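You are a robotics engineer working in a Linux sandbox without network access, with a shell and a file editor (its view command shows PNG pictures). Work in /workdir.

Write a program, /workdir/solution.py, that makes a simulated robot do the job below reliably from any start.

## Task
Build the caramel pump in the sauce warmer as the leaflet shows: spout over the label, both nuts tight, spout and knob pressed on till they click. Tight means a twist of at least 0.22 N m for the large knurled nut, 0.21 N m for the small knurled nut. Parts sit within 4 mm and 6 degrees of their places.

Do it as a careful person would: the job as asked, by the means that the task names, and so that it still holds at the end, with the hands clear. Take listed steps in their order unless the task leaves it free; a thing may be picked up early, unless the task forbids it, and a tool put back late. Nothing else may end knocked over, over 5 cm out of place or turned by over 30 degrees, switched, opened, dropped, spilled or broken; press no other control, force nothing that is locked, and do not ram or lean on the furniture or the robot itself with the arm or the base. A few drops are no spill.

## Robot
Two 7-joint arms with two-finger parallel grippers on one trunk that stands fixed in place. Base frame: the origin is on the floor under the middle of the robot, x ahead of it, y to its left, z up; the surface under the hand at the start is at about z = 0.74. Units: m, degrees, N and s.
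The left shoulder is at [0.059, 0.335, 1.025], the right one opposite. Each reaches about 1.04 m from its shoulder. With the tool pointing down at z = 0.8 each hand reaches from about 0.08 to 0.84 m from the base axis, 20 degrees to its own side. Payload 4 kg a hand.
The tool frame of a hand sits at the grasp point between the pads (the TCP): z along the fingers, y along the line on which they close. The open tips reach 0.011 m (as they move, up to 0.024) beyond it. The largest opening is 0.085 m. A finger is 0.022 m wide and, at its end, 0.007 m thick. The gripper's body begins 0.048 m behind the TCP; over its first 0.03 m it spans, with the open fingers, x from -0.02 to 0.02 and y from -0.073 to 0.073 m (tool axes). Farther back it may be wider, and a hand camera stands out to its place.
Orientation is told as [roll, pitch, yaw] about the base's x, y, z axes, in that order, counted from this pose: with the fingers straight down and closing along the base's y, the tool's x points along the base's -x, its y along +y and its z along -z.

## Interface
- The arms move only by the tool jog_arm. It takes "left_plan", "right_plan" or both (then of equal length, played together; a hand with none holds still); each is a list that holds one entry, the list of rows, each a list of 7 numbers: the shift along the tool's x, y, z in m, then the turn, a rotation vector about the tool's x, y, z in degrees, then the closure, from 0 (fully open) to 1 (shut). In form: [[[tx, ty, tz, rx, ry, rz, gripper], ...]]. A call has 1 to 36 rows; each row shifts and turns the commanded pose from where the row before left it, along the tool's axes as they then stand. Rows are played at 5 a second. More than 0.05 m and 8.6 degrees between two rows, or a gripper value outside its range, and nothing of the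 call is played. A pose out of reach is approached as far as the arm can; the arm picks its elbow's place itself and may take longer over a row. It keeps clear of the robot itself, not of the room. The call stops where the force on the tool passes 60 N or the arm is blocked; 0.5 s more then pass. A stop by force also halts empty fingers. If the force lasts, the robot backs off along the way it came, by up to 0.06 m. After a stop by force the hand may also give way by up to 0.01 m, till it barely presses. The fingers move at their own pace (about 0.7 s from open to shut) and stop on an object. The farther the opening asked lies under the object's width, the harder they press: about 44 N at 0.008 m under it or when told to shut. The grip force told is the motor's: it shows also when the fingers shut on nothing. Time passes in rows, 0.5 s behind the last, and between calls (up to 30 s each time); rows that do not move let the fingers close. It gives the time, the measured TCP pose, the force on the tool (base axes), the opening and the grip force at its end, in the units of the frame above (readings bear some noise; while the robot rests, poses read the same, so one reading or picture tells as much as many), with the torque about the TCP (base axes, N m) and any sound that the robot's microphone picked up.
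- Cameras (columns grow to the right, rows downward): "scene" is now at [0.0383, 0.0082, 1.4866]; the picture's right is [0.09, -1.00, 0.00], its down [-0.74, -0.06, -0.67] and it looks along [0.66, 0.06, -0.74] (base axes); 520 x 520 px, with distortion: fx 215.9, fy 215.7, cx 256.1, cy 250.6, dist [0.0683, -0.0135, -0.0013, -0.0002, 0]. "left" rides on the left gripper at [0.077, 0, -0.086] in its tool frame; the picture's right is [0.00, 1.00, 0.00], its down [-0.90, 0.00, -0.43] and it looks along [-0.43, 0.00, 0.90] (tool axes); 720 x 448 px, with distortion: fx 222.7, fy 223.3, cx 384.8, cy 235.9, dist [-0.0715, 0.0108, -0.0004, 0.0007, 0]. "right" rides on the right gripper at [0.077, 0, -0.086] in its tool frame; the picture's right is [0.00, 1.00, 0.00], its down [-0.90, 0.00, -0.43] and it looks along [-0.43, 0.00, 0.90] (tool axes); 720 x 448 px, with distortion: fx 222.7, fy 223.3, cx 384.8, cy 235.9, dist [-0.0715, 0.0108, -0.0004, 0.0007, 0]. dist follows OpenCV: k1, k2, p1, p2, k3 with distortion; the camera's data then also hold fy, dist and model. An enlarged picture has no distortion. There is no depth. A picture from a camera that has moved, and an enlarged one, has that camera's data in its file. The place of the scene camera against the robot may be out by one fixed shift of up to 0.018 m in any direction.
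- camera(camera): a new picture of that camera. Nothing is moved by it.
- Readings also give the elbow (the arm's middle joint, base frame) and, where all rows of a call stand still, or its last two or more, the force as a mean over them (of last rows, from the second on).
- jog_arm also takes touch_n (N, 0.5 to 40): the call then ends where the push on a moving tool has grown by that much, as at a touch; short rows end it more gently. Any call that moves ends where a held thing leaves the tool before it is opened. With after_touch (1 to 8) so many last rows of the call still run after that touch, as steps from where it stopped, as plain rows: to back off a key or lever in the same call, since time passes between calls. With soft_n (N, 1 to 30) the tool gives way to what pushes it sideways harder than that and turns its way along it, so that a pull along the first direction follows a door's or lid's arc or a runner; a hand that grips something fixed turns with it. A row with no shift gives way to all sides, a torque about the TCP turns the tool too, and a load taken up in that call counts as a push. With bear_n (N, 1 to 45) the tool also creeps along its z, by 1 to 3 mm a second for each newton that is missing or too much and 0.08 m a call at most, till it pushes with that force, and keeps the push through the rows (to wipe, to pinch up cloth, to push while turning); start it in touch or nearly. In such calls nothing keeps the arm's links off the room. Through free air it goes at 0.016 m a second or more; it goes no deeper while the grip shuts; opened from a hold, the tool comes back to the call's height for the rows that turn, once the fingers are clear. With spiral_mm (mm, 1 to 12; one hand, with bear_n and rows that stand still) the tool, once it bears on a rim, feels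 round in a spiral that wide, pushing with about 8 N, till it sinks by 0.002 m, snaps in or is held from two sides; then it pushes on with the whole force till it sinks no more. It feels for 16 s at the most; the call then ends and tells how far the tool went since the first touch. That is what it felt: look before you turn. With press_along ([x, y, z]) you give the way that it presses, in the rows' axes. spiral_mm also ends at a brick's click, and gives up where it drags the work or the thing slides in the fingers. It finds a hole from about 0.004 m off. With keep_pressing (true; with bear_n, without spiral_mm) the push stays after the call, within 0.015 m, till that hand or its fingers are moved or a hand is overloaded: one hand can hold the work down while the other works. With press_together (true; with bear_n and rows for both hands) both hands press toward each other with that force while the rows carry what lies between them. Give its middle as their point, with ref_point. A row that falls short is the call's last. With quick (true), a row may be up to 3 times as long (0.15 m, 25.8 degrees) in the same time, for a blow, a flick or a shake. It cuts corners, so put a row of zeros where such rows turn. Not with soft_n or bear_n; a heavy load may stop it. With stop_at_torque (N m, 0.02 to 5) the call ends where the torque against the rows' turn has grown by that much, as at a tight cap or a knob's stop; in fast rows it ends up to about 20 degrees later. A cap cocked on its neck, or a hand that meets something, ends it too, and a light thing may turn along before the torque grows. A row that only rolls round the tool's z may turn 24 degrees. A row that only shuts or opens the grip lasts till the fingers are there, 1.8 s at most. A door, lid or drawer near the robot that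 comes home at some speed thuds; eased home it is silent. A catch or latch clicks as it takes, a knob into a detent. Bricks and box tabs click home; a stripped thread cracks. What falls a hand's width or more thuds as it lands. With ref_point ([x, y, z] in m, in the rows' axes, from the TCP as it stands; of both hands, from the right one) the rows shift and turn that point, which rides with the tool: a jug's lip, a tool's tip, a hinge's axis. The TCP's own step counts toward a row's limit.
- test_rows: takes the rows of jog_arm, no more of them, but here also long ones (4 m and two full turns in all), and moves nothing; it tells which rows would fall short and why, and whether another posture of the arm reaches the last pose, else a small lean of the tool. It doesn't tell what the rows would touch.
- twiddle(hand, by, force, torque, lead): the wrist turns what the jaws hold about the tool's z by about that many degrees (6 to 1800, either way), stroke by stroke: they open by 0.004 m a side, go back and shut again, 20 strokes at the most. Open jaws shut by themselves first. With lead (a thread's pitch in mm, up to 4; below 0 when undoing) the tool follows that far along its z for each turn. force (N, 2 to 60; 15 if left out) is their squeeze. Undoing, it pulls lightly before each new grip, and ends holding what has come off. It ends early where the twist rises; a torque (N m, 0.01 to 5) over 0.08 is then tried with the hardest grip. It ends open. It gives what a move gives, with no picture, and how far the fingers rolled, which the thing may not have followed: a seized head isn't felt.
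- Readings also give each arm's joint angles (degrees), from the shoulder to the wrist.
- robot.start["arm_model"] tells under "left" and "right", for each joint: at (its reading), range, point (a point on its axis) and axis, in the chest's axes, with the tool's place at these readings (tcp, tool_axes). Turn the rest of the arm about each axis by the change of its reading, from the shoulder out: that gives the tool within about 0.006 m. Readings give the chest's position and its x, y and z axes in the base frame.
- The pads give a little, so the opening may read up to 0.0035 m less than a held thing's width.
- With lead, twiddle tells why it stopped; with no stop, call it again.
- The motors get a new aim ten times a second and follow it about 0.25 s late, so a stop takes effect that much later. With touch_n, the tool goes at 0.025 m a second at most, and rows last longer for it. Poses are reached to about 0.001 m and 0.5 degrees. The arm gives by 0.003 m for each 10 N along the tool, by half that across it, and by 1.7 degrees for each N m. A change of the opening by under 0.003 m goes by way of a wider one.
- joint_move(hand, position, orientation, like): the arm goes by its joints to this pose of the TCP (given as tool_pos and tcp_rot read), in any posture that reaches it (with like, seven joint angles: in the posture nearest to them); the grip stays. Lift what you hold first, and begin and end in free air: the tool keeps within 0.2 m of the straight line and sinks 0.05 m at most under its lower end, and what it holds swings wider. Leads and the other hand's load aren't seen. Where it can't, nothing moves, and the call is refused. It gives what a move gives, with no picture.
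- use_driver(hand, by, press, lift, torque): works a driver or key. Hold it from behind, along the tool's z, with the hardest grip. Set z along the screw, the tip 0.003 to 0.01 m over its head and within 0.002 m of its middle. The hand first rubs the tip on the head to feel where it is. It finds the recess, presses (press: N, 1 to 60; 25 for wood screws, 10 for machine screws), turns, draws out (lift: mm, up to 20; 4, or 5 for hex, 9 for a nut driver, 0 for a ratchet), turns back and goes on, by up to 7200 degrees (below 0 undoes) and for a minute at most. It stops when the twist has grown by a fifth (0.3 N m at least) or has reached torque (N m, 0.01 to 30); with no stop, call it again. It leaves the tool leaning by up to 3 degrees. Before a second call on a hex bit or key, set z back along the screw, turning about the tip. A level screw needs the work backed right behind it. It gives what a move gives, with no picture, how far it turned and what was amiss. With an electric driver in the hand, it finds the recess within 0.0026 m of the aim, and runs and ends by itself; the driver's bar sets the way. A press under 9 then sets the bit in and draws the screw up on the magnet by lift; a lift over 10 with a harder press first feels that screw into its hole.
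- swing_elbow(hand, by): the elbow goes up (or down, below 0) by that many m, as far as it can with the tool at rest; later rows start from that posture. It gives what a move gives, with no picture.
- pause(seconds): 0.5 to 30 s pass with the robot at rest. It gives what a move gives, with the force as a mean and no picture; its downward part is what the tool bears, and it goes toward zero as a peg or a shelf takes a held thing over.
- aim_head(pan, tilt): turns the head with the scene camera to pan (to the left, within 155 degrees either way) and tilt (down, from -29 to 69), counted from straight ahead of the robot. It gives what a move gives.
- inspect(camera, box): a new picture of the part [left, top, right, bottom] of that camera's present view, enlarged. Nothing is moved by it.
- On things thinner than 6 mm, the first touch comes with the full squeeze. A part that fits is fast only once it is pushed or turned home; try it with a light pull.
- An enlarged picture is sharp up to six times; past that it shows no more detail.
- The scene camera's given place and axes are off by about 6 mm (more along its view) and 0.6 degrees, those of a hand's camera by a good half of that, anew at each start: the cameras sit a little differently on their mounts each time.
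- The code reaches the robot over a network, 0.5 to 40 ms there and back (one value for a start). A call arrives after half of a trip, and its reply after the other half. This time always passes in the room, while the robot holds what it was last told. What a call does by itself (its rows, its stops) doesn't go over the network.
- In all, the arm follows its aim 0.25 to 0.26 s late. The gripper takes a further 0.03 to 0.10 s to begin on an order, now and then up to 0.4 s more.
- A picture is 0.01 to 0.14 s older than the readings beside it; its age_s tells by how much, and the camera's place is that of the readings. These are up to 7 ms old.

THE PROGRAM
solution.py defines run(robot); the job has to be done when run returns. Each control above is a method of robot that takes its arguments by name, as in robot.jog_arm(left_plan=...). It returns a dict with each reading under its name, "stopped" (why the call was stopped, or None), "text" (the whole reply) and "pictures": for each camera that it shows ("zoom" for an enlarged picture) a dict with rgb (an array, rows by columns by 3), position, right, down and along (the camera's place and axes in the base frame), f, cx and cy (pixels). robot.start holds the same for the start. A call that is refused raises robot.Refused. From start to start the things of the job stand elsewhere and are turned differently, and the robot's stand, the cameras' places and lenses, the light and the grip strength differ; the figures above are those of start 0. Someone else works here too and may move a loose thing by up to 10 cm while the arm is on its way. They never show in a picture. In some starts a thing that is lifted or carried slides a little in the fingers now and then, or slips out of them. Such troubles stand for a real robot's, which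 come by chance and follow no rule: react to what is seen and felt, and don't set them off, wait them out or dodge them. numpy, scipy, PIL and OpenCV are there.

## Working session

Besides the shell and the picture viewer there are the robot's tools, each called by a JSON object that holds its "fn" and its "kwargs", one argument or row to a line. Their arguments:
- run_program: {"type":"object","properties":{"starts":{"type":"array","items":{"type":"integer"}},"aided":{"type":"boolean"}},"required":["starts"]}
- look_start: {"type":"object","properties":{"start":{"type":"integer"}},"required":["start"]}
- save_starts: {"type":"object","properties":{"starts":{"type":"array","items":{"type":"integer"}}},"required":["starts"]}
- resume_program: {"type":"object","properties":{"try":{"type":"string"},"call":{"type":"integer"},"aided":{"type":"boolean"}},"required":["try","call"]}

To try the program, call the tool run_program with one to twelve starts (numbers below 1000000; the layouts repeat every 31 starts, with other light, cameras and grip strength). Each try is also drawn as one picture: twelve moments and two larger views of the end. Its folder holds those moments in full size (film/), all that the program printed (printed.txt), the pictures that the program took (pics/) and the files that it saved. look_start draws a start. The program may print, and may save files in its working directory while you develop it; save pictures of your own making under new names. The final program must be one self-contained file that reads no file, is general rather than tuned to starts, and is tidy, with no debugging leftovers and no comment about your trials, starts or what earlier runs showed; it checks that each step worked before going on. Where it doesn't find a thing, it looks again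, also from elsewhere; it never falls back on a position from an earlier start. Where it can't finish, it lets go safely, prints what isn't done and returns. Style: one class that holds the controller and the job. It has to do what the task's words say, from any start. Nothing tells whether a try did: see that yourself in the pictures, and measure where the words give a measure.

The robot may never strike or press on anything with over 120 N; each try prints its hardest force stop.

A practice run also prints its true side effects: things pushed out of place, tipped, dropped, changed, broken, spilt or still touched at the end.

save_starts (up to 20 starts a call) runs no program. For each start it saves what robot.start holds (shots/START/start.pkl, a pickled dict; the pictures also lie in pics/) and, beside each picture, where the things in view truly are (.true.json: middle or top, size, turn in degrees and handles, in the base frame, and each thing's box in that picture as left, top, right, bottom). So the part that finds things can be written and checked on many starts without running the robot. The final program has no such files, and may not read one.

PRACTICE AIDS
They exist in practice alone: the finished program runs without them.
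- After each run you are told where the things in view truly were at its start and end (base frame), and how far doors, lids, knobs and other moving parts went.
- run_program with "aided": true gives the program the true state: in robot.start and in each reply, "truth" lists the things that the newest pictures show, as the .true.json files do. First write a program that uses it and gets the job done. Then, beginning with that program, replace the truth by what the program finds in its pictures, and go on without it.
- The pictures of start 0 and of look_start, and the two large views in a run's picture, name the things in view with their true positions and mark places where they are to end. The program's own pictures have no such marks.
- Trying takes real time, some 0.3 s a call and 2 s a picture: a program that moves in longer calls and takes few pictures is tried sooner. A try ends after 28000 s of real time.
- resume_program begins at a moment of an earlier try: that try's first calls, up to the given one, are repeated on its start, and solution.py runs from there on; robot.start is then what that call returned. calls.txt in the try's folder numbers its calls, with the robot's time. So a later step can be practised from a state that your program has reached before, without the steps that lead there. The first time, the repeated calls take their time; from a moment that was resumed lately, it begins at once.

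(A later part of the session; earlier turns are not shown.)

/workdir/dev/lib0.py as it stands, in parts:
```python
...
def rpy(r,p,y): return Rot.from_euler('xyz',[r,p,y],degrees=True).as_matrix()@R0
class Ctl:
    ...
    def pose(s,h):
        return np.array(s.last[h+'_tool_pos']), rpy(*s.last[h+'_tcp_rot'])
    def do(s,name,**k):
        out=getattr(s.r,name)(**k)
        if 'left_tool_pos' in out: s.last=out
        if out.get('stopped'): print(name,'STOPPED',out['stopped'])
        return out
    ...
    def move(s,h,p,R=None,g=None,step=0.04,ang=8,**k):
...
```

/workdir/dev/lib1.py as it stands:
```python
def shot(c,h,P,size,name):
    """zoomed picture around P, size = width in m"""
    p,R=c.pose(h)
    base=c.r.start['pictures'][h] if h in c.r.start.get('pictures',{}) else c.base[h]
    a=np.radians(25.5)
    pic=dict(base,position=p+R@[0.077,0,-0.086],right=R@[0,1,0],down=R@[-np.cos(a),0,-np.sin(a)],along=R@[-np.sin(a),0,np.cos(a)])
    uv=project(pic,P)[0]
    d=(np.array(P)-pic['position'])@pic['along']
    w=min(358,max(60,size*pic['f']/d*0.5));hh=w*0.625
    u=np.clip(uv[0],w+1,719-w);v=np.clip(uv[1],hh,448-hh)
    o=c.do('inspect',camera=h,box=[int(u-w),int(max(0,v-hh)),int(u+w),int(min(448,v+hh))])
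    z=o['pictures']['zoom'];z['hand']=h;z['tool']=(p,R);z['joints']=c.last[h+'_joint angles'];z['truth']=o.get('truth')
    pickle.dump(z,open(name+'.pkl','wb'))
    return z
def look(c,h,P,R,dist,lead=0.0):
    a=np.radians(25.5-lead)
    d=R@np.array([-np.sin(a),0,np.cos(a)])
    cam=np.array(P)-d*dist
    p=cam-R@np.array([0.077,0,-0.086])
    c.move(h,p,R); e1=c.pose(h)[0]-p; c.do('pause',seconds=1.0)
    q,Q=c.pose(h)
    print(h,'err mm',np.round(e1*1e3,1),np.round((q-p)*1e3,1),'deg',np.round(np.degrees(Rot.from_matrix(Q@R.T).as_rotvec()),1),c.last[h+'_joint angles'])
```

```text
left_joint angles: [-58.8, 24.7, -62.1, 88.0, 21.9, 80.6, 175.2]
left_elbow: [0.1421, 0.478, 1.4106]
right_tool_pos: [0.549, -0.2973, 0.9637]
right_tcp_rot: [0.0, -0.3, -44.5]
right_wrist_force: [0.4, 0.4, 0.3]
right_mean force: [0.15, 0.14, 0.01]
right_wrist_torque: [-0.03, 0.02, -0.02]
right_opening: 0.0855
right_finger_force: 0.0
right_joint angles: [44.0, 67.2, 107.8, 86.3, -67.3, 107.6, -175.0]
right_elbow: [0.3495, -0.0719, 1.1801]
chest position: [0.0, -0.0002, 1.0247]
chest axes: [[1.0, 0.0, 0.0], [0.0, 1.0, 0.0], [0.0, 0.0, 1.0]]
head pan, tilt: [-13.7, 49.8]

start 29: the program ran to its end; ended at 58 s after 48 calls; force stops 0; side effects: none; picture: runs/007_start29/film.png
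truly, at the start (base frame, m): sauce well middle [0.493, 0.141, 0.787], turned -101.0 degrees; pump body middle [0.586, 0.257, 0.796], turned 79.0 degrees; large valve ball middle [0.445, 0.049, 0.749], turned 96.0 degrees; pump spring middle [0.449, -0.123, 0.767], turned 15.0 degrees; pump plunger middle [0.601, -0.214, 0.749], turned 27.0 degrees; pump cover middle [0.529, 0.411, 0.745], turned -115.0 degrees; portion collar middle [0.558, 0.053, 0.746], turned 156.0 degrees; portion collar middle [0.636, -0.216, 0.746], turned 10.0 degrees; large knurled nut middle [0.781, -0.169, 0.749], turned 2.0 degrees; small knurled nut middle [0.387, -0.436, 0.749], turned -9.0 degrees; pump spout middle [0.71, -0.367, 0.749], turned 6.0 degrees; brown pump knob middle [0.432, -0.295, 0.752], turned 18.0 degrees; drying board middle [0.525, -0.325, 0.753], turned -90.0 degrees
truly, at the end (base frame, m): sauce well middle [0.493, 0.141, 0.787], turned -101.0 degrees; pump body middle [0.586, 0.257, 0.796], turned 79.0 degrees; large valve ball middle [0.445, 0.049, 0.749], turned 96.0 degrees; small valve ball middle [0.708, -0.277, 0.746], turned -13.0 degrees; pump spring middle [0.449, -0.123, 0.767], turned 15.0 degrees; pump plunger middle [0.601, -0.214, 0.749], turned 27.0 degrees; pump cover middle [0.529, 0.411, 0.745], turned -115.0 degrees; portion collar middle [0.558, 0.053, 0.746], turned 156.0 degrees; portion collar middle [0.636, -0.216, 0.746], turned 10.0 degrees; large knurled nut middle [0.781, -0.169, 0.749], turned 2.0 degrees; small knurled nut middle [0.387, -0.436, 0.749], turned -9.0 degrees; pump spout middle [0.71, -0.367, 0.749], turned 6.0 degrees; brown pump knob middle [0.432, -0.295, 0.752], turned 18.0 degrees; drying board middle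 [0.525, -0.325, 0.753], turned -90.0 degrees
, 78.1, 61.4] 31.1 [0.2, 0.0, 1.0]
[  0.   0. -10.] 10 0 {} err [-0.4  1.1  1.3] [-0.2, -0.2, -90.0] [-2.6, 45.6, -34.1, 64.7, 24.4, 76.6, 61.1] 33.7 [-0.7, -0.4, -0.6]
[  0.   0. -10.] 10 0 {} err [-0.4  0.8  1.2] [-0.2, -0.2, -90.0] [-2.7, 46.1, -33.9, 65.7, 24.6, 75.2, 60.9] 36.2 [0.7, 0.5, 0.6]
[  0.   0. -10.] 10 0 {} err [-0.2  1.1  1.4] [-0.1, -0.1, -90.0] [-2.7, 46.6, -33.6, 66.7, 24.9, 73.8, 60.6] 38.8 [-0.6, 0.3, 0.3]
[  0.   0. -10.] 10 0 {} err [-0.7  0.9  1.6] [-0.2, -0.2, -90.0] [-2.7, 47.1, -33.4, 67.6, 25.1, 72.4, 60.3] 41.3 [-0.5, 0.6, 0.0]
[ 0.  0. 10.] 1 5 {} err [-0.7  1.2  1.4] [0.0, -0.1, -90.1] [-2.7, 46.4, -33.6, 67.0, 24.8, 73.4, 60.5] 43.1 [0.2, -0.2, 0.4]
[ 0.  0. 10.] 1 5 {} err [-0.7  2.2  2.2] [0.0, -0.1, -90.1] [-2.5, 45.9, -33.7, 65.9, 24.5, 74.9, 60.8] 44.8 [-0.4, 0.0, -0.6]
[ 0.  0. 10.] 1 5 {} err [0.4 1.8 1.7] [0.0, -0.1, -90.1] [-2.4, 45.5, -33.8, 64.6, 24.2, 76.4, 61.2] 46.5 [1.0, 0.1, 0.2]
[ 0.  0. 10.] 1 5 {} err [0.5 1.9 1.5] [0.0, -0.1, -90.0] [-2.3, 45.1, -33.9, 63.6, 23.9, 77.8, 61.5] 48.3 [0.7, -0.3, -0.5]
[  0.   0. -10.] 2 0 {'touch_n': 5} err [-0.   1.2  0.7] [0.0, -0.1, -90.1] [-2.5, 45.5, -33.7, 64.9, 24.2, 76.2, 61.2] 49.2 [0.0, -0.5, -0.3]
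[  0.   0. -10.] 2 0 {'touch_n': 5} err [-0.3  1.2  0.8] [0.0, -0.1, -90.1] [-2.5, 45.9, -33.5, 65.9, 24.4, 74.8, 61.0] 50.2 [-0.2, -0.6, -0.5]
[  0.   0. -10.] 2 0 {'touch_n': 5} err [0.5 1.4 0.8] [0.0, -0.1, -90.1] [-2.5, 46.5, -33.2, 66.9, 24.6, 73.4, 60.7] 51.1 [-0.5, -0.5, 0.4]
[  0.   0. -10.] 2 0 {'touch_n': 5} err [0.3 1.3 0.5] [0.0, -0.1, -90.1] [-2.5, 47.0, -33.0, 67.8, 24.9, 72.0, 60.4] 52.1 [-0.7, 0.6, -0.8]
[0.6228, -0.1976, 0.9103] [0.2, -0.3, -0.5] [0.01, 0.0, 0.01]
time_s: 57.6
left_tool_pos: [0.4507, 0.4506, 1.0509]
left_tcp_rot: [0.0, 0.0, 0.0]
left_wrist_force: [1.2, 0.0, 1.5]
left_mean force: [0.13, -0.07, 0.01]
left_wrist_torque: [-0.02, 0.01, 0.0]
left_opening: 0.0852
left_finger_force: 0.1
left_joint angles: [-58.8, 24.9, -62.0, 87.7, 22.1, 80.7, 175.4]
left_elbow: [0.1421, 0.4811, 1.4093]
right_tool_pos: [0.6228, -0.1976, 0.9103]
right_tcp_rot: [0.0, -0.1, -90.1]
right_wrist_force: [0.2, -0.3, -0.5]
right_mean force: [0.03, -0.02, 0.0]
right_wrist_torque: [0.01, 0.0, 0.01]
right_opening: 0.0854
right_finger_force: 0.1
right_joint angles: [-2.5, 46.9, -33.0, 67.8, 24.9, 72.0, 60.4]
right_elbow: [0.3645, -0.3518, 1.3153]
chest position: [-0.0, 0.0, 1.0249]
chest axes: [[1.0, 0.0, 0.0], [0.0, 1.0, 0.0], [0.0, 0.0, 1.0]]
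head pan, tilt: [-1.4, 49.2]
```

```bash
cd /workdir; head -32 runs/007_start8/printed.txt | cut -c1-62
```

```text
[10.  0.  0.] 1 0 {} err [-0.3 -0.4 -1.3] [0.1, -0.1, -89.9] [
[-10.   0.   0.] 1 0 {} err [ 0.5 -0.4 -0.6] [0.3, -0.1, -90.0
[10.  0.  0.] 1 0 {} err [-0.1 -0.8 -1.3] [0.1, -0.1, -90.0] [
[-10.   0.   0.] 1 0 {} err [ 0.7 -0.5 -0.4] [0.3, -0.1, -90.0
[ 0. 10.  0.] 1 0 {} err [ 0.8 -0.6 -0.2] [0.2, -0.1, -90.0] [
[  0. -10.   0.] 1 0 {} err [-0.1  0.1 -0.7] [0.2, 0.0, -90.0]
[ 0. 10.  0.] 1 0 {} err [ 0.4 -0.9 -0.5] [0.2, -0.1, -90.0] [
[  0. -10.   0.] 1 0 {} err [ 0.  -0.2 -1.2] [0.2, 0.0, -90.0]
[  0.   0. -10.] 1 0 {} err [ 0.3 -0.4 -1.5] [0.2, -0.1, -90.0
[  0.   0. -10.] 1 0 {} err [ 0.2 -0.2 -1.4] [0.2, -0.1, -90.0
[  0.   0. -10.] 1 0 {} err [ 0.5 -0.1 -1.1] [0.2, -0.1, -90.0
[ 0.  0. 10.] 1 0 {} err [ 1.2 -0.3 -1.9] [-0.1, 0.0, -90.0] [
[ 0.  0. 10.] 1 0 {} err [ 0.8 -0.5 -0.8] [-0.1, 0.0, -90.0] [
[ 0.  0. 10.] 1 0 {} err [ 1.1 -0.7 -1.7] [-0.1, 0.0, -90.0] [
[0.3 0.  0. ] 1 0 {} err [ 0.6 -0.7 -1.8] [-0.1, 0.0, -90.0] [
[0.3 0.  0. ] 1 0 {} err [ 0.8 -0.8 -2. ] [-0.1, 0.0, -90.0] [
[0.3 0.  0. ] 1 0 {} err [ 0.6 -0.7 -1.5] [-0.1, 0.0, -90.0] [
[0.3 0.  0. ] 1 0 {} err [ 0.3 -0.7 -1.5] [-0.1, 0.0, -90.0] [
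[0.3 0.  0. ] 1 0 {} err [ 0.  -0.7 -1.6] [-0.1, 0.0, -90.0] [
[0.3 0.  0. ] 1 0 {} err [ 0.7 -0.8 -1.6] [-0.1, 0.0, -90.0] [
[0.  0.3 0. ] 1 0 {} err [ 0.7 -1.1 -1.6] [-0.1, 0.0, -90.0] [
[0.  0.3 0. ] 1 0 {} err [ 0.6 -0.1 -1.3] [-0.1, 0.0, -90.0] [
[0.  0.3 0. ] 1 0 {} err [ 0.6 -0.6 -1.5] [-0.1, 0.0, -90.0] [
[0.  0.3 0. ] 1 0 {} err [ 0.6 -0.9 -1.4] [-0.1, 0.0, -90.0] [
[0.  0.3 0. ] 1 0 {} err [ 0.6 -1.2 -1.4] [-0.1, 0.0, -90.0] [
[0.  0.3 0. ] 1 0 {} err [ 0.6 -0.3 -1.2] [-0.1, 0.0, -90.0] [
[ 0.  0. -0.] 1 0 {} err [ 0.7 -0.5 -1.4] [-0.1, 0.0, -90.0] [
[ 0.  0. -0.] 1 0 {} err [ 0.7 -0.5 -1.3] [-0.1, 0.0, -90.0] [
[ 0.  0. -0.] 1 0 {} err [ 0.7 -0.5 -1.3] [-0.1, 0.0, -90.0] [
[ 0.  0. -0.] 1 0 {} err [ 0.7 -0.5 -1.3] [-0.1, 0.0, -90.0] [
[ 0.  0. -0.] 1 0 {} err [ 0.7 -0.5 -1.2] [-0.1, 0.0, -90.0] [
[ 0.  0. -0.] 1 0 {} err [ 0.7 -0.5 -1.2] [-0.1, 0.0, -90.0] [
```

```bash
cd /workdir; cat > dev/ba0.py <<'E'
import pickle,glob,cv2,numpy as np,itertools
from scipy.spatial.transform import Rotation as Rot
from scipy.optimize import least_squares
import sys
run=sys.argv[1]
V=[pickle.load(open(f,'rb')) for f in sorted(glob.glob(run+'/cal_*.pkl'))]
def axes(v):
    M=np.stack([v['right'],v['down'],v['along']],1);return Rot.from_matrix(M).as_matrix()
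sift=cv2.SIFT_create(contrastThreshold=0.02)
F=[]
for v in V:
    k,d=sift.detectAndCompute(cv2.cvtColor(v['rgb'],cv2.COLOR_RGB2GRAY),None)
    F.append((np.array([p.pt for p in k]),d))
M=[]
for i,j in itertools.combinations(range(len(V)),2):
    m=cv2.BFMatcher().knnMatch(F[i][1],F[j][1],k=2)
    for a,b in m:
        if a.distance<0.7*b.distance: M.append((i,j,*F[i][0][a.queryIdx],*F[j][0][a.trainIdx]))
M=np.array(M);print(len(M))
I=M[:,0].astype(int);J=M[:,1].astype(int)
H=np.array([v['hand']=='right' for v in V]).astype(int)
def res(x,full=False):
    P=[];R=[]
    for v,h in zip(V,H):
        A=axes(v);c=x[h*7:h*7+7]
        P.append(v['position']+A@c[:3]*1e-3);R.append(A@Rot.from_rotvec(np.radians(c[3:6])).as_matrix())
    P=np.array(P);R=np.array(R)
    f=np.array([v['f'] for v in V])*(1+x[H*7+6]*0.01);C=np.array([[v['cx'],v['cy']] for v in V])
    def ray(I,uv):
        d=np.c_[(uv+x[14]-C[I])/f[I,None],np.ones(len(I))];d=np.einsum('nij,nj->ni',R[I],d);return d/np.linalg.norm(d,axis=1,keepdims=True)
    a=ray(I,M[:,2:4]);b=ray(J,M[:,4:6]);n=np.cross(a,b);n/=np.linalg.norm(n,axis=1,keepdims=True)
    return np.einsum('ni,ni->n',n,P[J]-P[I])*1e3
x=np.zeros(15)
for s in (3,1,0.3):
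    r=least_squares(lambda x:np.r_[res(x),x*0.01],x,loss='cauchy',f_scale=s);x=r.x
    e=res(x);print(s,np.round(x,2),np.median(abs(e)),(abs(e)<1).mean())
for i in range(len(V)):
    m=((I==i)|(J==i))&(abs(e)<2);print(i,V[i]['hand'],m.sum(),np.round(np.median(abs(e[m])),2),end=' | ')
E
python3 dev/ba0.py runs/006_start0; python3 -c "
import cv2
a=cv2.imread('runs/006_start0/pics/023_zoom.png');cv2.imwrite('v/a.png',cv2.resize(a[20:450,170:620],None,fx=2,fy=2,interpolation=cv2.INTER_CUBIC))"
```

```text
9191
3 [ 2.8   2.11  5.35 -0.09 -0.19 -0.04 -0.41  0.92  2.27  1.61  0.28  0.18
  0.24 -0.32 -1.33] 0.736348886587343 0.5753454466325754
1 [ 1.67  1.16  2.7  -0.17 -0.13 -0.08 -0.2   0.54  1.19 -1.08  0.18  0.13
  0.21 -0.06 -0.13] 0.6057479518558463 0.5911217495375911
0.3 [ 1.26  0.71  1.87 -0.22 -0.11 -0.11 -0.19  0.34  0.94 -1.36  0.16  0.12
  0.18 -0.19  0.31] 0.6029566260635472 0.58992492655859
0 left 708 0.3 | 1 left 284 0.4 | 2 left 398 0.35 | 3 left 338 0.47 | 4 left 238 0.44 | 5 left 264 0.41 | 6 left 523 0.29 | 7 left 834 0.27 | 8 left 843 0.27 | 9 left 361 0.37 | 10 left 898 0.25 | 11 right 708 0.26 | 12 right 288 0.45 | 13 right 798 0.25 | 14 right 601 0.32 | 15 right 665 0.42 | 16 right 263 0.36 | 17 right 283 0.46 | 18 right 950 0.24 | 19 right 868 0.35 | 20 right 897 0.27 | 21 right 464 0.44 | 
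```

View /workdir/v/a.png

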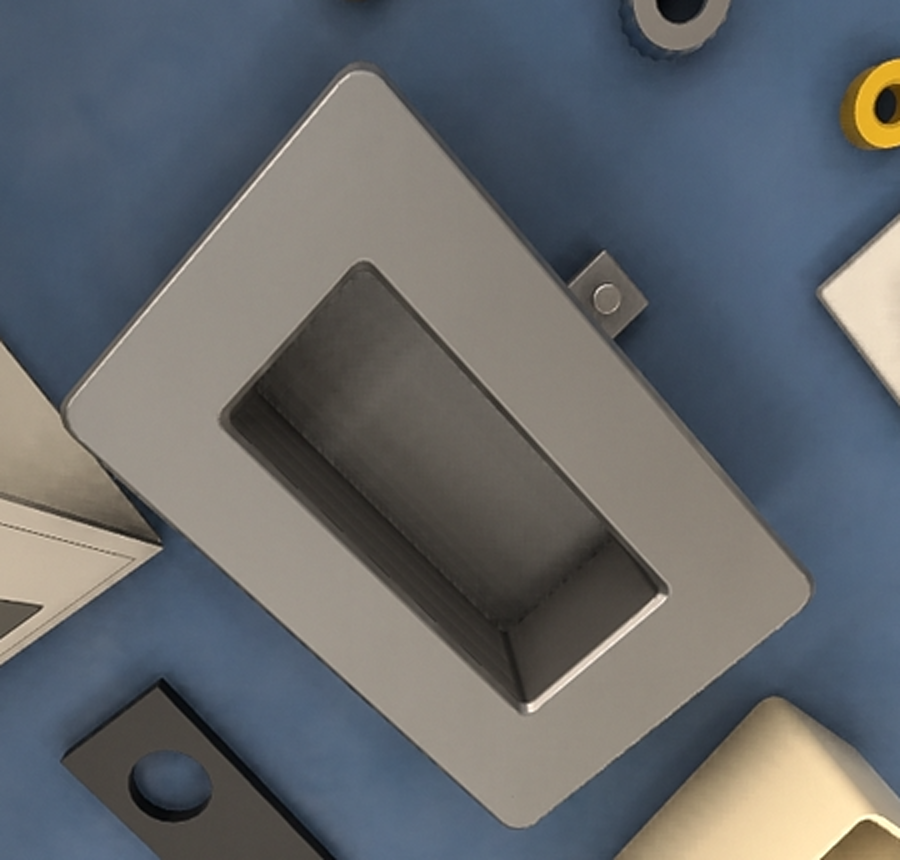

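```bash
cd /workdir; cat > dev/geo.py <<'E'
import pickle,glob,cv2,numpy as np
from scipy.spatial.transform import Rotation as Rot
from scipy.optimize import least_squares
def axes(v):
    M=np.stack([v['right'],v['down'],v['along']],1);return Rot.from_matrix(M).as_matrix()
class View:
    def __init__(s,v,mount=np.zeros(6)):
        s.v=v;s.img=cv2.GaussianBlur(v['rgb'].astype(np.float32),(0,0),0.7);s.A=axes(v);s.set(mount)
    def set(s,c):
        s.p=s.v['position']+s.A@c[:3]*1e-3;s.R=s.A@Rot.from_rotvec(np.radians(c[3:6])).as_matrix()
    def proj(s,X):
        d=(X-s.p)@s.R;return s.v['f']*d[...,:2]/d[...,2:]+[s.v['cx'],s.v['cy']]
    def back(s,uv,z):
        d=s.R@np.r_[(np.array(uv)-[s.v['cx'],s.v['cy']])/s.v['f'],1];return s.p+d*(z-s.p[2])/d[2]
    def sample(s,uv):
        return cv2.remap(s.img,uv[...,0].astype(np.float32),uv[...,1].astype(np.float32),cv2.INTER_LINEAR,borderMode=cv2.BORDER_REPLICATE)
    def plane(s,O,U,V,w,h,res):
        a=(np.arange(int(w/res))+.5)*res-w/2;b=(np.arange(int(h/res))+.5)*res-h/2
        X=np.array(O)+a[None,:,None]*np.array(U)-b[:,None,None]*np.array(V)
        uv=s.proj(X).astype(np.float32)
        return cv2.remap(s.v['rgb'],uv[...,0],uv[...,1],cv2.INTER_CUBIC)
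    def search(s,X,T,O,w,first=0.3):
        u=s.proj(X);t=s.proj(X+T*1e-4)-u;t/=np.linalg.norm(t,axis=1,keepdims=True)
        n=np.c_[t[:,1],-t[:,0]];n*=np.sign(np.sum(n*(s.proj(X+O*1e-4)-u),1))[:,None]
        k=np.arange(-w,w+.01,.5)
        pr=sum(s.sample(u[:,None]+k[None,:,None]*n[:,None]+j*t[:,None]) for j in (-2,-1,0,1,2))/5
        g=np.linalg.norm(pr[:,2:]-pr[:,:-2],axis=2);k=k[1:-1]
        pk=(g[:,1:-1]>=g[:,:-2])&(g[:,1:-1]>g[:,2:])&(g[:,1:-1]>np.maximum(3,first*g.max(1))[:,None])
        i=pk.argmax(1)+1;r=np.arange(len(i));a,b,c=g[r,i-1],g[r,i],g[r,i+1]
        off=k[i]+.25*(a-c)/(a-2*b+c-1e-6)
        H,W=s.img.shape[:2]
        ok=pk.any(1)&(u[:,0]>w+2)&(u[:,0]<W-w-3)&(u[:,1]>w+2)&(u[:,1]<H-w-3)
        return u+n*off[:,None],n,ok
def rect(a,b,cut,sign,n=20):
    X=[];T=[];O=[]
    for d,h,l in (((1,0),a,b),((-1,0),a,b),((0,1),b,a),((0,-1),b,a)):
        d=np.array([*d,0.]);t=np.array([-d[1],d[0],0])
        for q in np.linspace(-l+cut,l-cut,n): X.append(d*h+t*q);T.append(t);O.append(d*sign)
    return np.array(X),np.array(T),np.array(O)
def circ(r,z,sign,n=48):
    a=np.arange(n)*2*np.pi/n;d=np.c_[np.cos(a),np.sin(a),0*a]
    return d*r+[0,0,z],np.c_[-np.sin(a),np.cos(a),0*a],d*sign
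def Rz(a): return Rot.from_euler('z',a,degrees=True).as_matrix()
def grid(im,w,h,res,step=0.01,x0=0,y0=0):
    im=im.copy()
    for i in range(-40,41):
        x=int(round((i*step+w/2)/res-.5));y=int(round((h/2-i*step)/res-.5))
        ov=im.copy();cv2.line(ov,(x,0),(x,9999),(0,255,0),1);cv2.line(ov,(0,y),(9999,y),(0,255,0),1);im=cv2.addWeighted(ov,.3,im,.7,0)
        cv2.putText(im,f'{i*step*1e3+x0:.0f}',(x+1,10),0,.35,(255,255,0),1);cv2.putText(im,f'{i*step*1e3+y0:.0f}',(0,y-1),0,.35,(255,255,0),1)
    return im
E
cat > dev/ba1.py <<'E'
import sys;sys.path.insert(0,'dev')
from geo import *
raw=[pickle.load(open(f,'rb')) for f in sorted(glob.glob('runs/006_start0/cal_*.pkl'))]
V=[View(v) for v in raw];H=[int(v['hand']=='right') for v in raw]
v=V[0]
x=np.r_[1.3,.7,1.9,-.2,-.1,-.1,.3,.9,-1.4,.16,.12,.18]
for v,h in zip(V,H): v.set(x[h*6:h*6+6])
ims=[]
for z in (0.81,0.82):
    a=[V[i].plane([0.64,0.04,z],[1,0,0],[0,1,0],.26,.18,.0004).astype(float) for i in (2,7,9)]
    ims.append(grid((sum(a)/3).astype(np.uint8),.26,.18,.0004,0.02))
cv2.imwrite('v/a.png',np.hstack(ims)[:,:,::-1])
E
python3 dev/ba1.py
```

```text
(no output)
```

View /workdir/v/a.png

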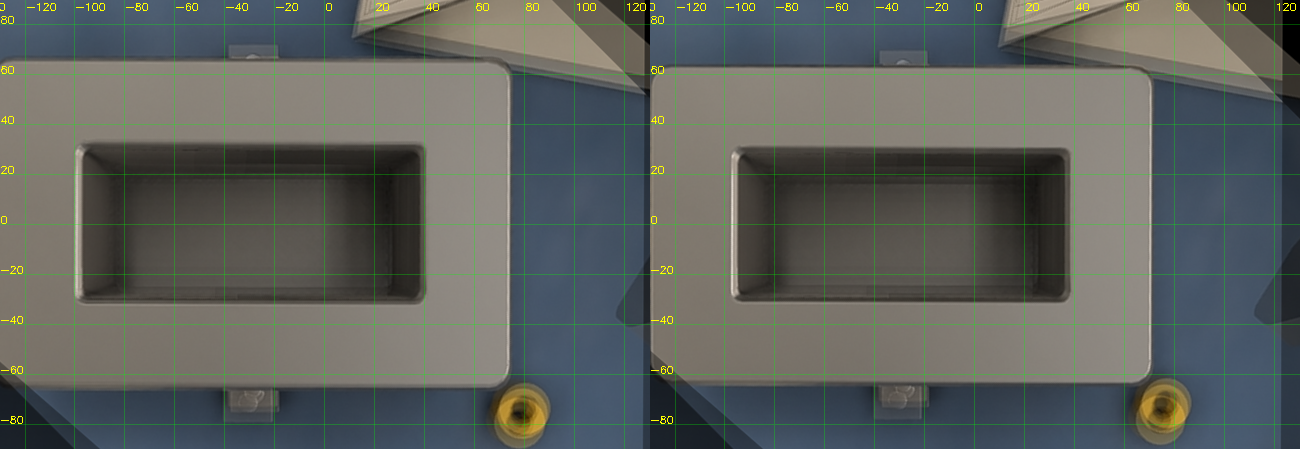

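```bash
cd /workdir; cat >> dev/ba1.py <<'E'
def solve(V,H,x,w0,freef=False,verbose=True):
    # w: x,y,z,yaw, inner a,b, outer a,b
    w=np.array(w0,float)
    def model(w):
        m=[rect(w[4]*1e-3,w[5]*1e-3,.006,-1),rect(w[6]*1e-3,w[7]*1e-3,.012,1)];R=Rz(w[3])
        X,T,O=[np.vstack(k)@R.T for k in zip(*m)];return X+w[:3]*1e-3,T,O
    for ww in (7,4,3):
        for v,h in zip(V,H): v.set(x[h*6:h*6+6])
        obs=[v.search(*model(w),ww,0.2) for v in V]
        def res(q,per=False):
            X=model(q[12:20])[0];out=[]
            for v,h,(u,n,ok) in zip(V,H,obs):
                v.set(q[h*6:h*6+6]);e=np.sum((v.proj(X)-u)*n,1);out.append(np.where(ok,e,np.nan) if per else e[ok])
            return out if per else np.concatenate(out)
        r=least_squares(lambda q:np.r_[res(q),q[:12]*.01],np.r_[x,w],loss='cauchy',f_scale=.3);x,w=r.x[:12],r.x[12:]
        if verbose: print(np.round(x,2),np.round(w,2),np.median(abs(res(r.x))))
    if verbose:
        for e in res(r.x,True): print(np.round(np.nanmedian(e.reshape(8,-1),1),1))
    return x,w
import warnings;warnings.simplefilter('ignore')
x,w=solve(V,H,x,[610,40,816,0,68.5,31.5,99,63])
np.save('dev/mount0.npy',x)
for h in (0,1):
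  for sub in ([0,3,6,9],[1,4,7,8],[2,5,7,10]):
    ii=[h*11+i for i in sub];a,b=solve([V[i] for i in ii],[h]*4,x,w,verbose=False);print(np.round(a[h*6:h*6+6],2),np.round(b,1))
E
python3 dev/ba1.py
```

```text
[ 1.74  1.51  2.04 -0.1  -0.13 -0.14  0.46  0.84 -1.56  0.1   0.16  0.17] [ 6.1024e+02  3.9930e+01  8.1979e+02 -1.4000e-01  6.7960e+01  3.0940e+01
  9.9410e+01  6.2900e+01] 0.2598579255034011
[ 1.75  1.49  2.02 -0.1  -0.13 -0.14  0.49  0.94 -1.58  0.11  0.16  0.17] [ 6.1025e+02  3.9920e+01  8.1985e+02 -1.3000e-01  6.7960e+01  3.0940e+01
  9.9380e+01  6.2890e+01] 0.27700706454147983
[ 1.72  1.5   2.06 -0.1  -0.13 -0.13  0.5   0.8  -1.56  0.09  0.15  0.17] [ 6.1026e+02  3.9920e+01  8.1987e+02 -1.4000e-01  6.7950e+01  3.0940e+01
  9.9340e+01  6.2880e+01] 0.27601603045315826
[ 0.1  0.6 -0.1 -0.1 -1.2  nan -0.  -0.1]
[ 0.4  1.8 -0.3 -0.  -0.   0.4  0.3 -0.4]
[-0.4  0.1  0.3 -0.5  0.5  0.9 -0.   0.2]
[-0.5  0.6 -0.1  0.1  0.6  0.   0.4 -0.4]
[ 0.  -0.3 -0.4  0.6 -0.  -1.3  1.  -0.7]
[ 0.3 -0.9  0.1  0.  -0.2 -0.7  0.7  0.1]
[-0.1 -0.5  0.1  0.1 -0.2 -0.7  0.4 -0. ]
[-0.5  0.1  0.1 -0.1  0.1  nan  0.   0. ]
[-0.3  0.  -0.1  0.2  0.3  nan  0.5 -0.4]
[-0.2  0.1  0.  -0.   0.1 -1.2  0.2 -0.1]
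[-0.2  0.1 -0.1 -0.   0.   1.1  0.1 -0.2]
[ 0.9 -0.1 -0.  -0.2 -1.   nan -0.1 -0. ]
[ 1.6 -0.  -0.2 -0.1 -1.5  0.6  0.1 -0.4]
[ 0.1 -0.1  0.3 -0.4 -0.2  1.1 -0.3  0.1]
[ 0.1  0.1 -0.1 -0.3 -1.9  1.1 -0.2 -0.1]
[ 0.5 -0.7 -0.8  0.2 -0.   1.8  0.6 -0.5]
[-0.  -0.4  0.5  1.4  0.  -1.  -0.6  0.5]
[-0.  -0.3  0.2  1.8 -0.3 -0.7 -0.2  0. ]
[-0.3  0.2  0.1 -0.1 -0.2  nan -0.1 -0.1]
[ 0.9 -0.9  0.3 -0.1 -0.9  nan -0.1 -0. ]
[-0.3  0.3 -0.1 -0.2  0.2  1.  -0.  -0. ]
[ 0.   0.2  0.3 -0.3 -0.1  1.3 -0.1  0.1]
[ 1.8   2.35  3.45  0.11 -0.1  -0.3 ] [610.2  39.9 819.4  -0.   67.8  30.9  99.3  62.7]
[ 2.76  1.46  1.38 -0.16 -0.35  0.46] [ 6.099e+02  3.980e+01  8.208e+02 -8.000e-01  6.780e+01  3.090e+01
  9.920e+01  6.280e+01]
[-0.64 -2.03 10.12 -0.65  0.48 -1.75] [609.7  39.8 811.    1.5  68.   31.   99.4  63. ]
[ 1.12  0.53 -0.87  0.07  0.1  -0.14] [6.103e+02 3.990e+01 8.195e+02 2.000e-01 6.790e+01 3.080e+01 9.920e+01
 6.280e+01]
[ 1.14  3.41 -2.47  0.55  0.04  0.25] [ 6.105e+02  3.990e+01  8.203e+02 -2.000e-01  6.820e+01  3.100e+01
  9.950e+01  6.310e+01]
[ 2.49 -1.11  6.67 -0.15 -0.32  1.19] [610.   40.1 812.4  -1.2  67.8  30.9  99.1  62.8]
```

```bash
cd /workdir && cat dev/lib0.py dev/lib1.py > solution.py; cat >> solution.py <<'E'
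def run(robot):
    import sys
    sys.stdout=open('log.txt','w')
    c=Ctl(robot)
    T={}
    for t in robot.start['truth']:
        T[t['name']+('2' if t['name'] in T else '')]=np.array(t['centre'])
    def fingers(h,tag):
        for g in (0,1):
            c.move(h,c.pose(h)[0],g=g);c.do('pause',seconds=1.5)
            p,R=c.pose(h)
            if g==0:
                for k,y in enumerate((-0.043,0.043)): shot(c,h,p+R@[0,y,-0.01],0.085,f'fing_{h}_{tag}_{k}')
            shot(c,h,p+R@[0,0,-0.015],0.2 if g==0 else 0.085,f'fing_{h}_{tag}_g{g}')
        c.move(h,c.pose(h)[0],g=0)
    C=T['portion collar2']+[0,0,0.006]
    for h,sg in (('right',-1),('left',1)):
        c.move('right' if h=='left' else 'left',[0.4,-0.55*sg,1.05],rpy(0,0,0))
        c.move(h,[0.35,0.35*sg,0.9],rpy(0,0,0));fingers(h,'a')
        c.move(h,[0.4,0.3*sg,0.95],rpy(0,20,90*sg));fingers(h,'b')
        c.move(h,[0.5,0.1*sg,0.95],rpy(0,0,0))
        i=0
        for yaw in (0,60,120,180,240):
            for dist,lead,tilt in ((0.2,0,0),(0.19,30,0),(0.3,5,15)):
                R=Rot.from_rotvec(np.radians(tilt)*np.array([0,-1,0])).as_matrix()@rpy(0,0,yaw*sg)
                if h=='left': R=Rot.from_rotvec(np.radians(15)*np.array([-1,-1,0])).as_matrix()@rpy(0,0,yaw*sg);dist+=0.03
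                look(c,h,C,R,dist,lead)
                shot(c,h,C,0.02,f'col_{h}_{i:02d}');i+=1
        c.move(h,c.pose(h)[0]+[0,0,0.08])
        c.move(h,[0.45,0.1*sg,1.0],rpy(0,0,120*sg))
        c.move(h,[0.45,0.3*sg,1.05],rpy(0,0,0))
    sys.stdout.flush()
E
```

```text
(no output)
```

{"fn": "run_program", "kwargs": {
  "starts": [0],
  "aided": true
}}

```text
start 0: the program ran to its end; ended at 169 s after 140 calls; force stops 0; side effects: none; picture: runs/008_start0/film.png
truly, at the start (base frame, m): sauce well middle [0.406, 0.068, 0.787], turned -169.0 degrees; pump body middle [0.546, 0.436, 0.796], turned -117.0 degrees; large valve ball middle [0.453, -0.092, 0.749], turned 60.0 degrees; small valve ball middle [0.747, -0.206, 0.746], turned -148.0 degrees; pump spring middle [0.391, -0.178, 0.767], turned -170.0 degrees; pump plunger middle [0.642, -0.25, 0.784], turned 129.0 degrees; pump cover middle [0.564, 0.218, 0.745], turned -97.0 degrees; portion collar middle [0.739, -0.046, 0.746], turned -73.0 degrees; portion collar middle [0.591, -0.137, 0.746], turned -7.0 degrees; large knurled nut middle [0.859, -0.206, 0.749], turned -64.0 degrees; small knurled nut middle [0.661, -0.106, 0.749], turned -123.0 degrees; pump spout middle [0.683, -0.363, 0.749], turned 128.0 degrees; brown pump knob middle [0.818, -0.102, 0.752], turned 34.0 degrees; drying board middle [0.525, -0.225, 0.753], turned -90.0 degrees
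truly, at the end (base frame, m): sauce well middle [0.406, 0.068, 0.787], turned -169.0 degrees; pump body middle [0.546, 0.436, 0.796], turned -117.0 degrees; large valve ball middle [0.453, -0.092, 0.749], turned 60.0 degrees; pump spring middle [0.391, -0.178, 0.767], turned -170.0 degrees; pump plunger middle [0.642, -0.25, 0.784], turned 129.0 degrees; pump cover middle [0.564, 0.218, 0.745], turned -97.0 degrees; portion collar middle [0.739, -0.046, 0.746], turned -73.0 degrees; portion collar middle [0.591, -0.137, 0.746], turned -7.0 degrees; large knurled nut middle [0.859, -0.206, 0.749], turned -64.0 degrees; small knurled nut middle [0.661, -0.106, 0.749], turned -123.0 degrees; pump spout middle [0.683, -0.363, 0.749], turned 128.0 degrees; brown pump knob middle [0.818, -0.102, 0.752], turned 34.0 degrees; leaflet middle [0.791, 0.328, 0.873], turned -100.0 degrees
```

```bash
cd /workdir; cat > dev/ba2.py <<'E'
import sys;sys.path.insert(0,'dev')
from geo import *
np.set_printoptions(suppress=True,linewidth=150)
raw=[pickle.load(open(f,'rb')) for f in sorted(glob.glob('runs/008_start0/col_*.pkl'))]
V=[View(v) for v in raw];H=[int(v['hand']=='right') for v in raw]
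x=np.load('dev/mount0.npy');w=np.array([591,-137,752,12,7.,0,0])
def model(w):
    X,T,O=[np.vstack(k) for k in zip(circ(w[3]*1e-3,0,1),circ(w[4]*1e-3,0,-1))];return X+w[:3]*1e-3,T,O
for ww in (10,5,3,3):
    for v,h in zip(V,H): v.set(x[h*6:h*6+6])
    obs=[v.search(*model(w),ww,0.25) for v in V]
    def res(q,per=False):
        X=model(q[12:])[0];out=[]
        for v,h,(u,n,ok) in zip(V,H,obs):
            v.set(q[h*6:h*6+6]);e=np.sum((v.proj(X)+q[-2:]-u)*n,1)
            out.append(np.linalg.lstsq(n[ok&(abs(e)<1.5)],e[ok&(abs(e)<1.5)],rcond=None)[0] if per else e[ok])
        return out if per else np.concatenate(out)
    r=least_squares(lambda q:np.r_[res(q),q[:12]*.01,q[-2:]*100],np.r_[x,w],loss='cauchy',f_scale=.5);x,w=r.x[:12],r.x[12:]
    print(np.round(x,2),np.round(w,2),np.median(abs(res(r.x))))
print(np.round(res(r.x,True),1).T)
np.save('dev/mount0.npy',x)
ims=[cv2.imread(f) for f in sorted(glob.glob('runs/008_start0/pics/*zoom.png'))[:8]]
cv2.imwrite('v/a.png',np.vstack([np.hstack([ims[0],ims[1]]),np.hstack([ims[6],ims[3]])]))
E
python3 dev/ba2.py
```

```text
[ 1.21  0.51  2.17 -0.27 -0.07 -0.25  0.72  0.31 -1.27  0.07  0.06  0.05] [ 591.61 -137.17  751.72   11.98    6.74    0.     -0.  ] 0.5355758565195251
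[ 1.2   0.5   2.19 -0.27 -0.06 -0.26  0.75  0.26 -1.26  0.05  0.06  0.04] [ 591.61 -137.18  751.7    11.99    6.76   -0.     -0.  ] 0.4760667274248468
[ 1.15  0.51  2.18 -0.27 -0.06 -0.27  0.72  0.26 -1.31  0.05  0.07  0.05] [ 591.61 -137.17  751.74   11.99    6.76   -0.     -0.  ] 0.42321616527338246
[ 1.11  0.52  2.16 -0.28 -0.05 -0.27  0.71  0.29 -1.34  0.05  0.07  0.06] [ 591.61 -137.16  751.77   11.99    6.76   -0.     -0.  ] 0.4138162926630343
[[ 1.2  0.8  0.   0.2 -1.  -0.  -0.3 -0.2 -0.3 -0.2  1.4  0.2  0.9  2.3  0.5  1.6  0.1 -0.5 -0.7 -0.1 -0.7  0.6 -0.  -0.5 -0.3 -1.3  0.3  0.2  0.7
   1.2]
 [ 1.   0.2 -0.1  0.1  0.5  0.2  0.1 -0.1  0.  -0.9 -2.5 -1.1 -0.1 -2.   0.2 -0.9  0.1 -1.1  0.2 -0.5 -0.7  0.4  0.5  0.7  0.2  0.5  0.3 -0.8 -0.7
  -0.1]]
```

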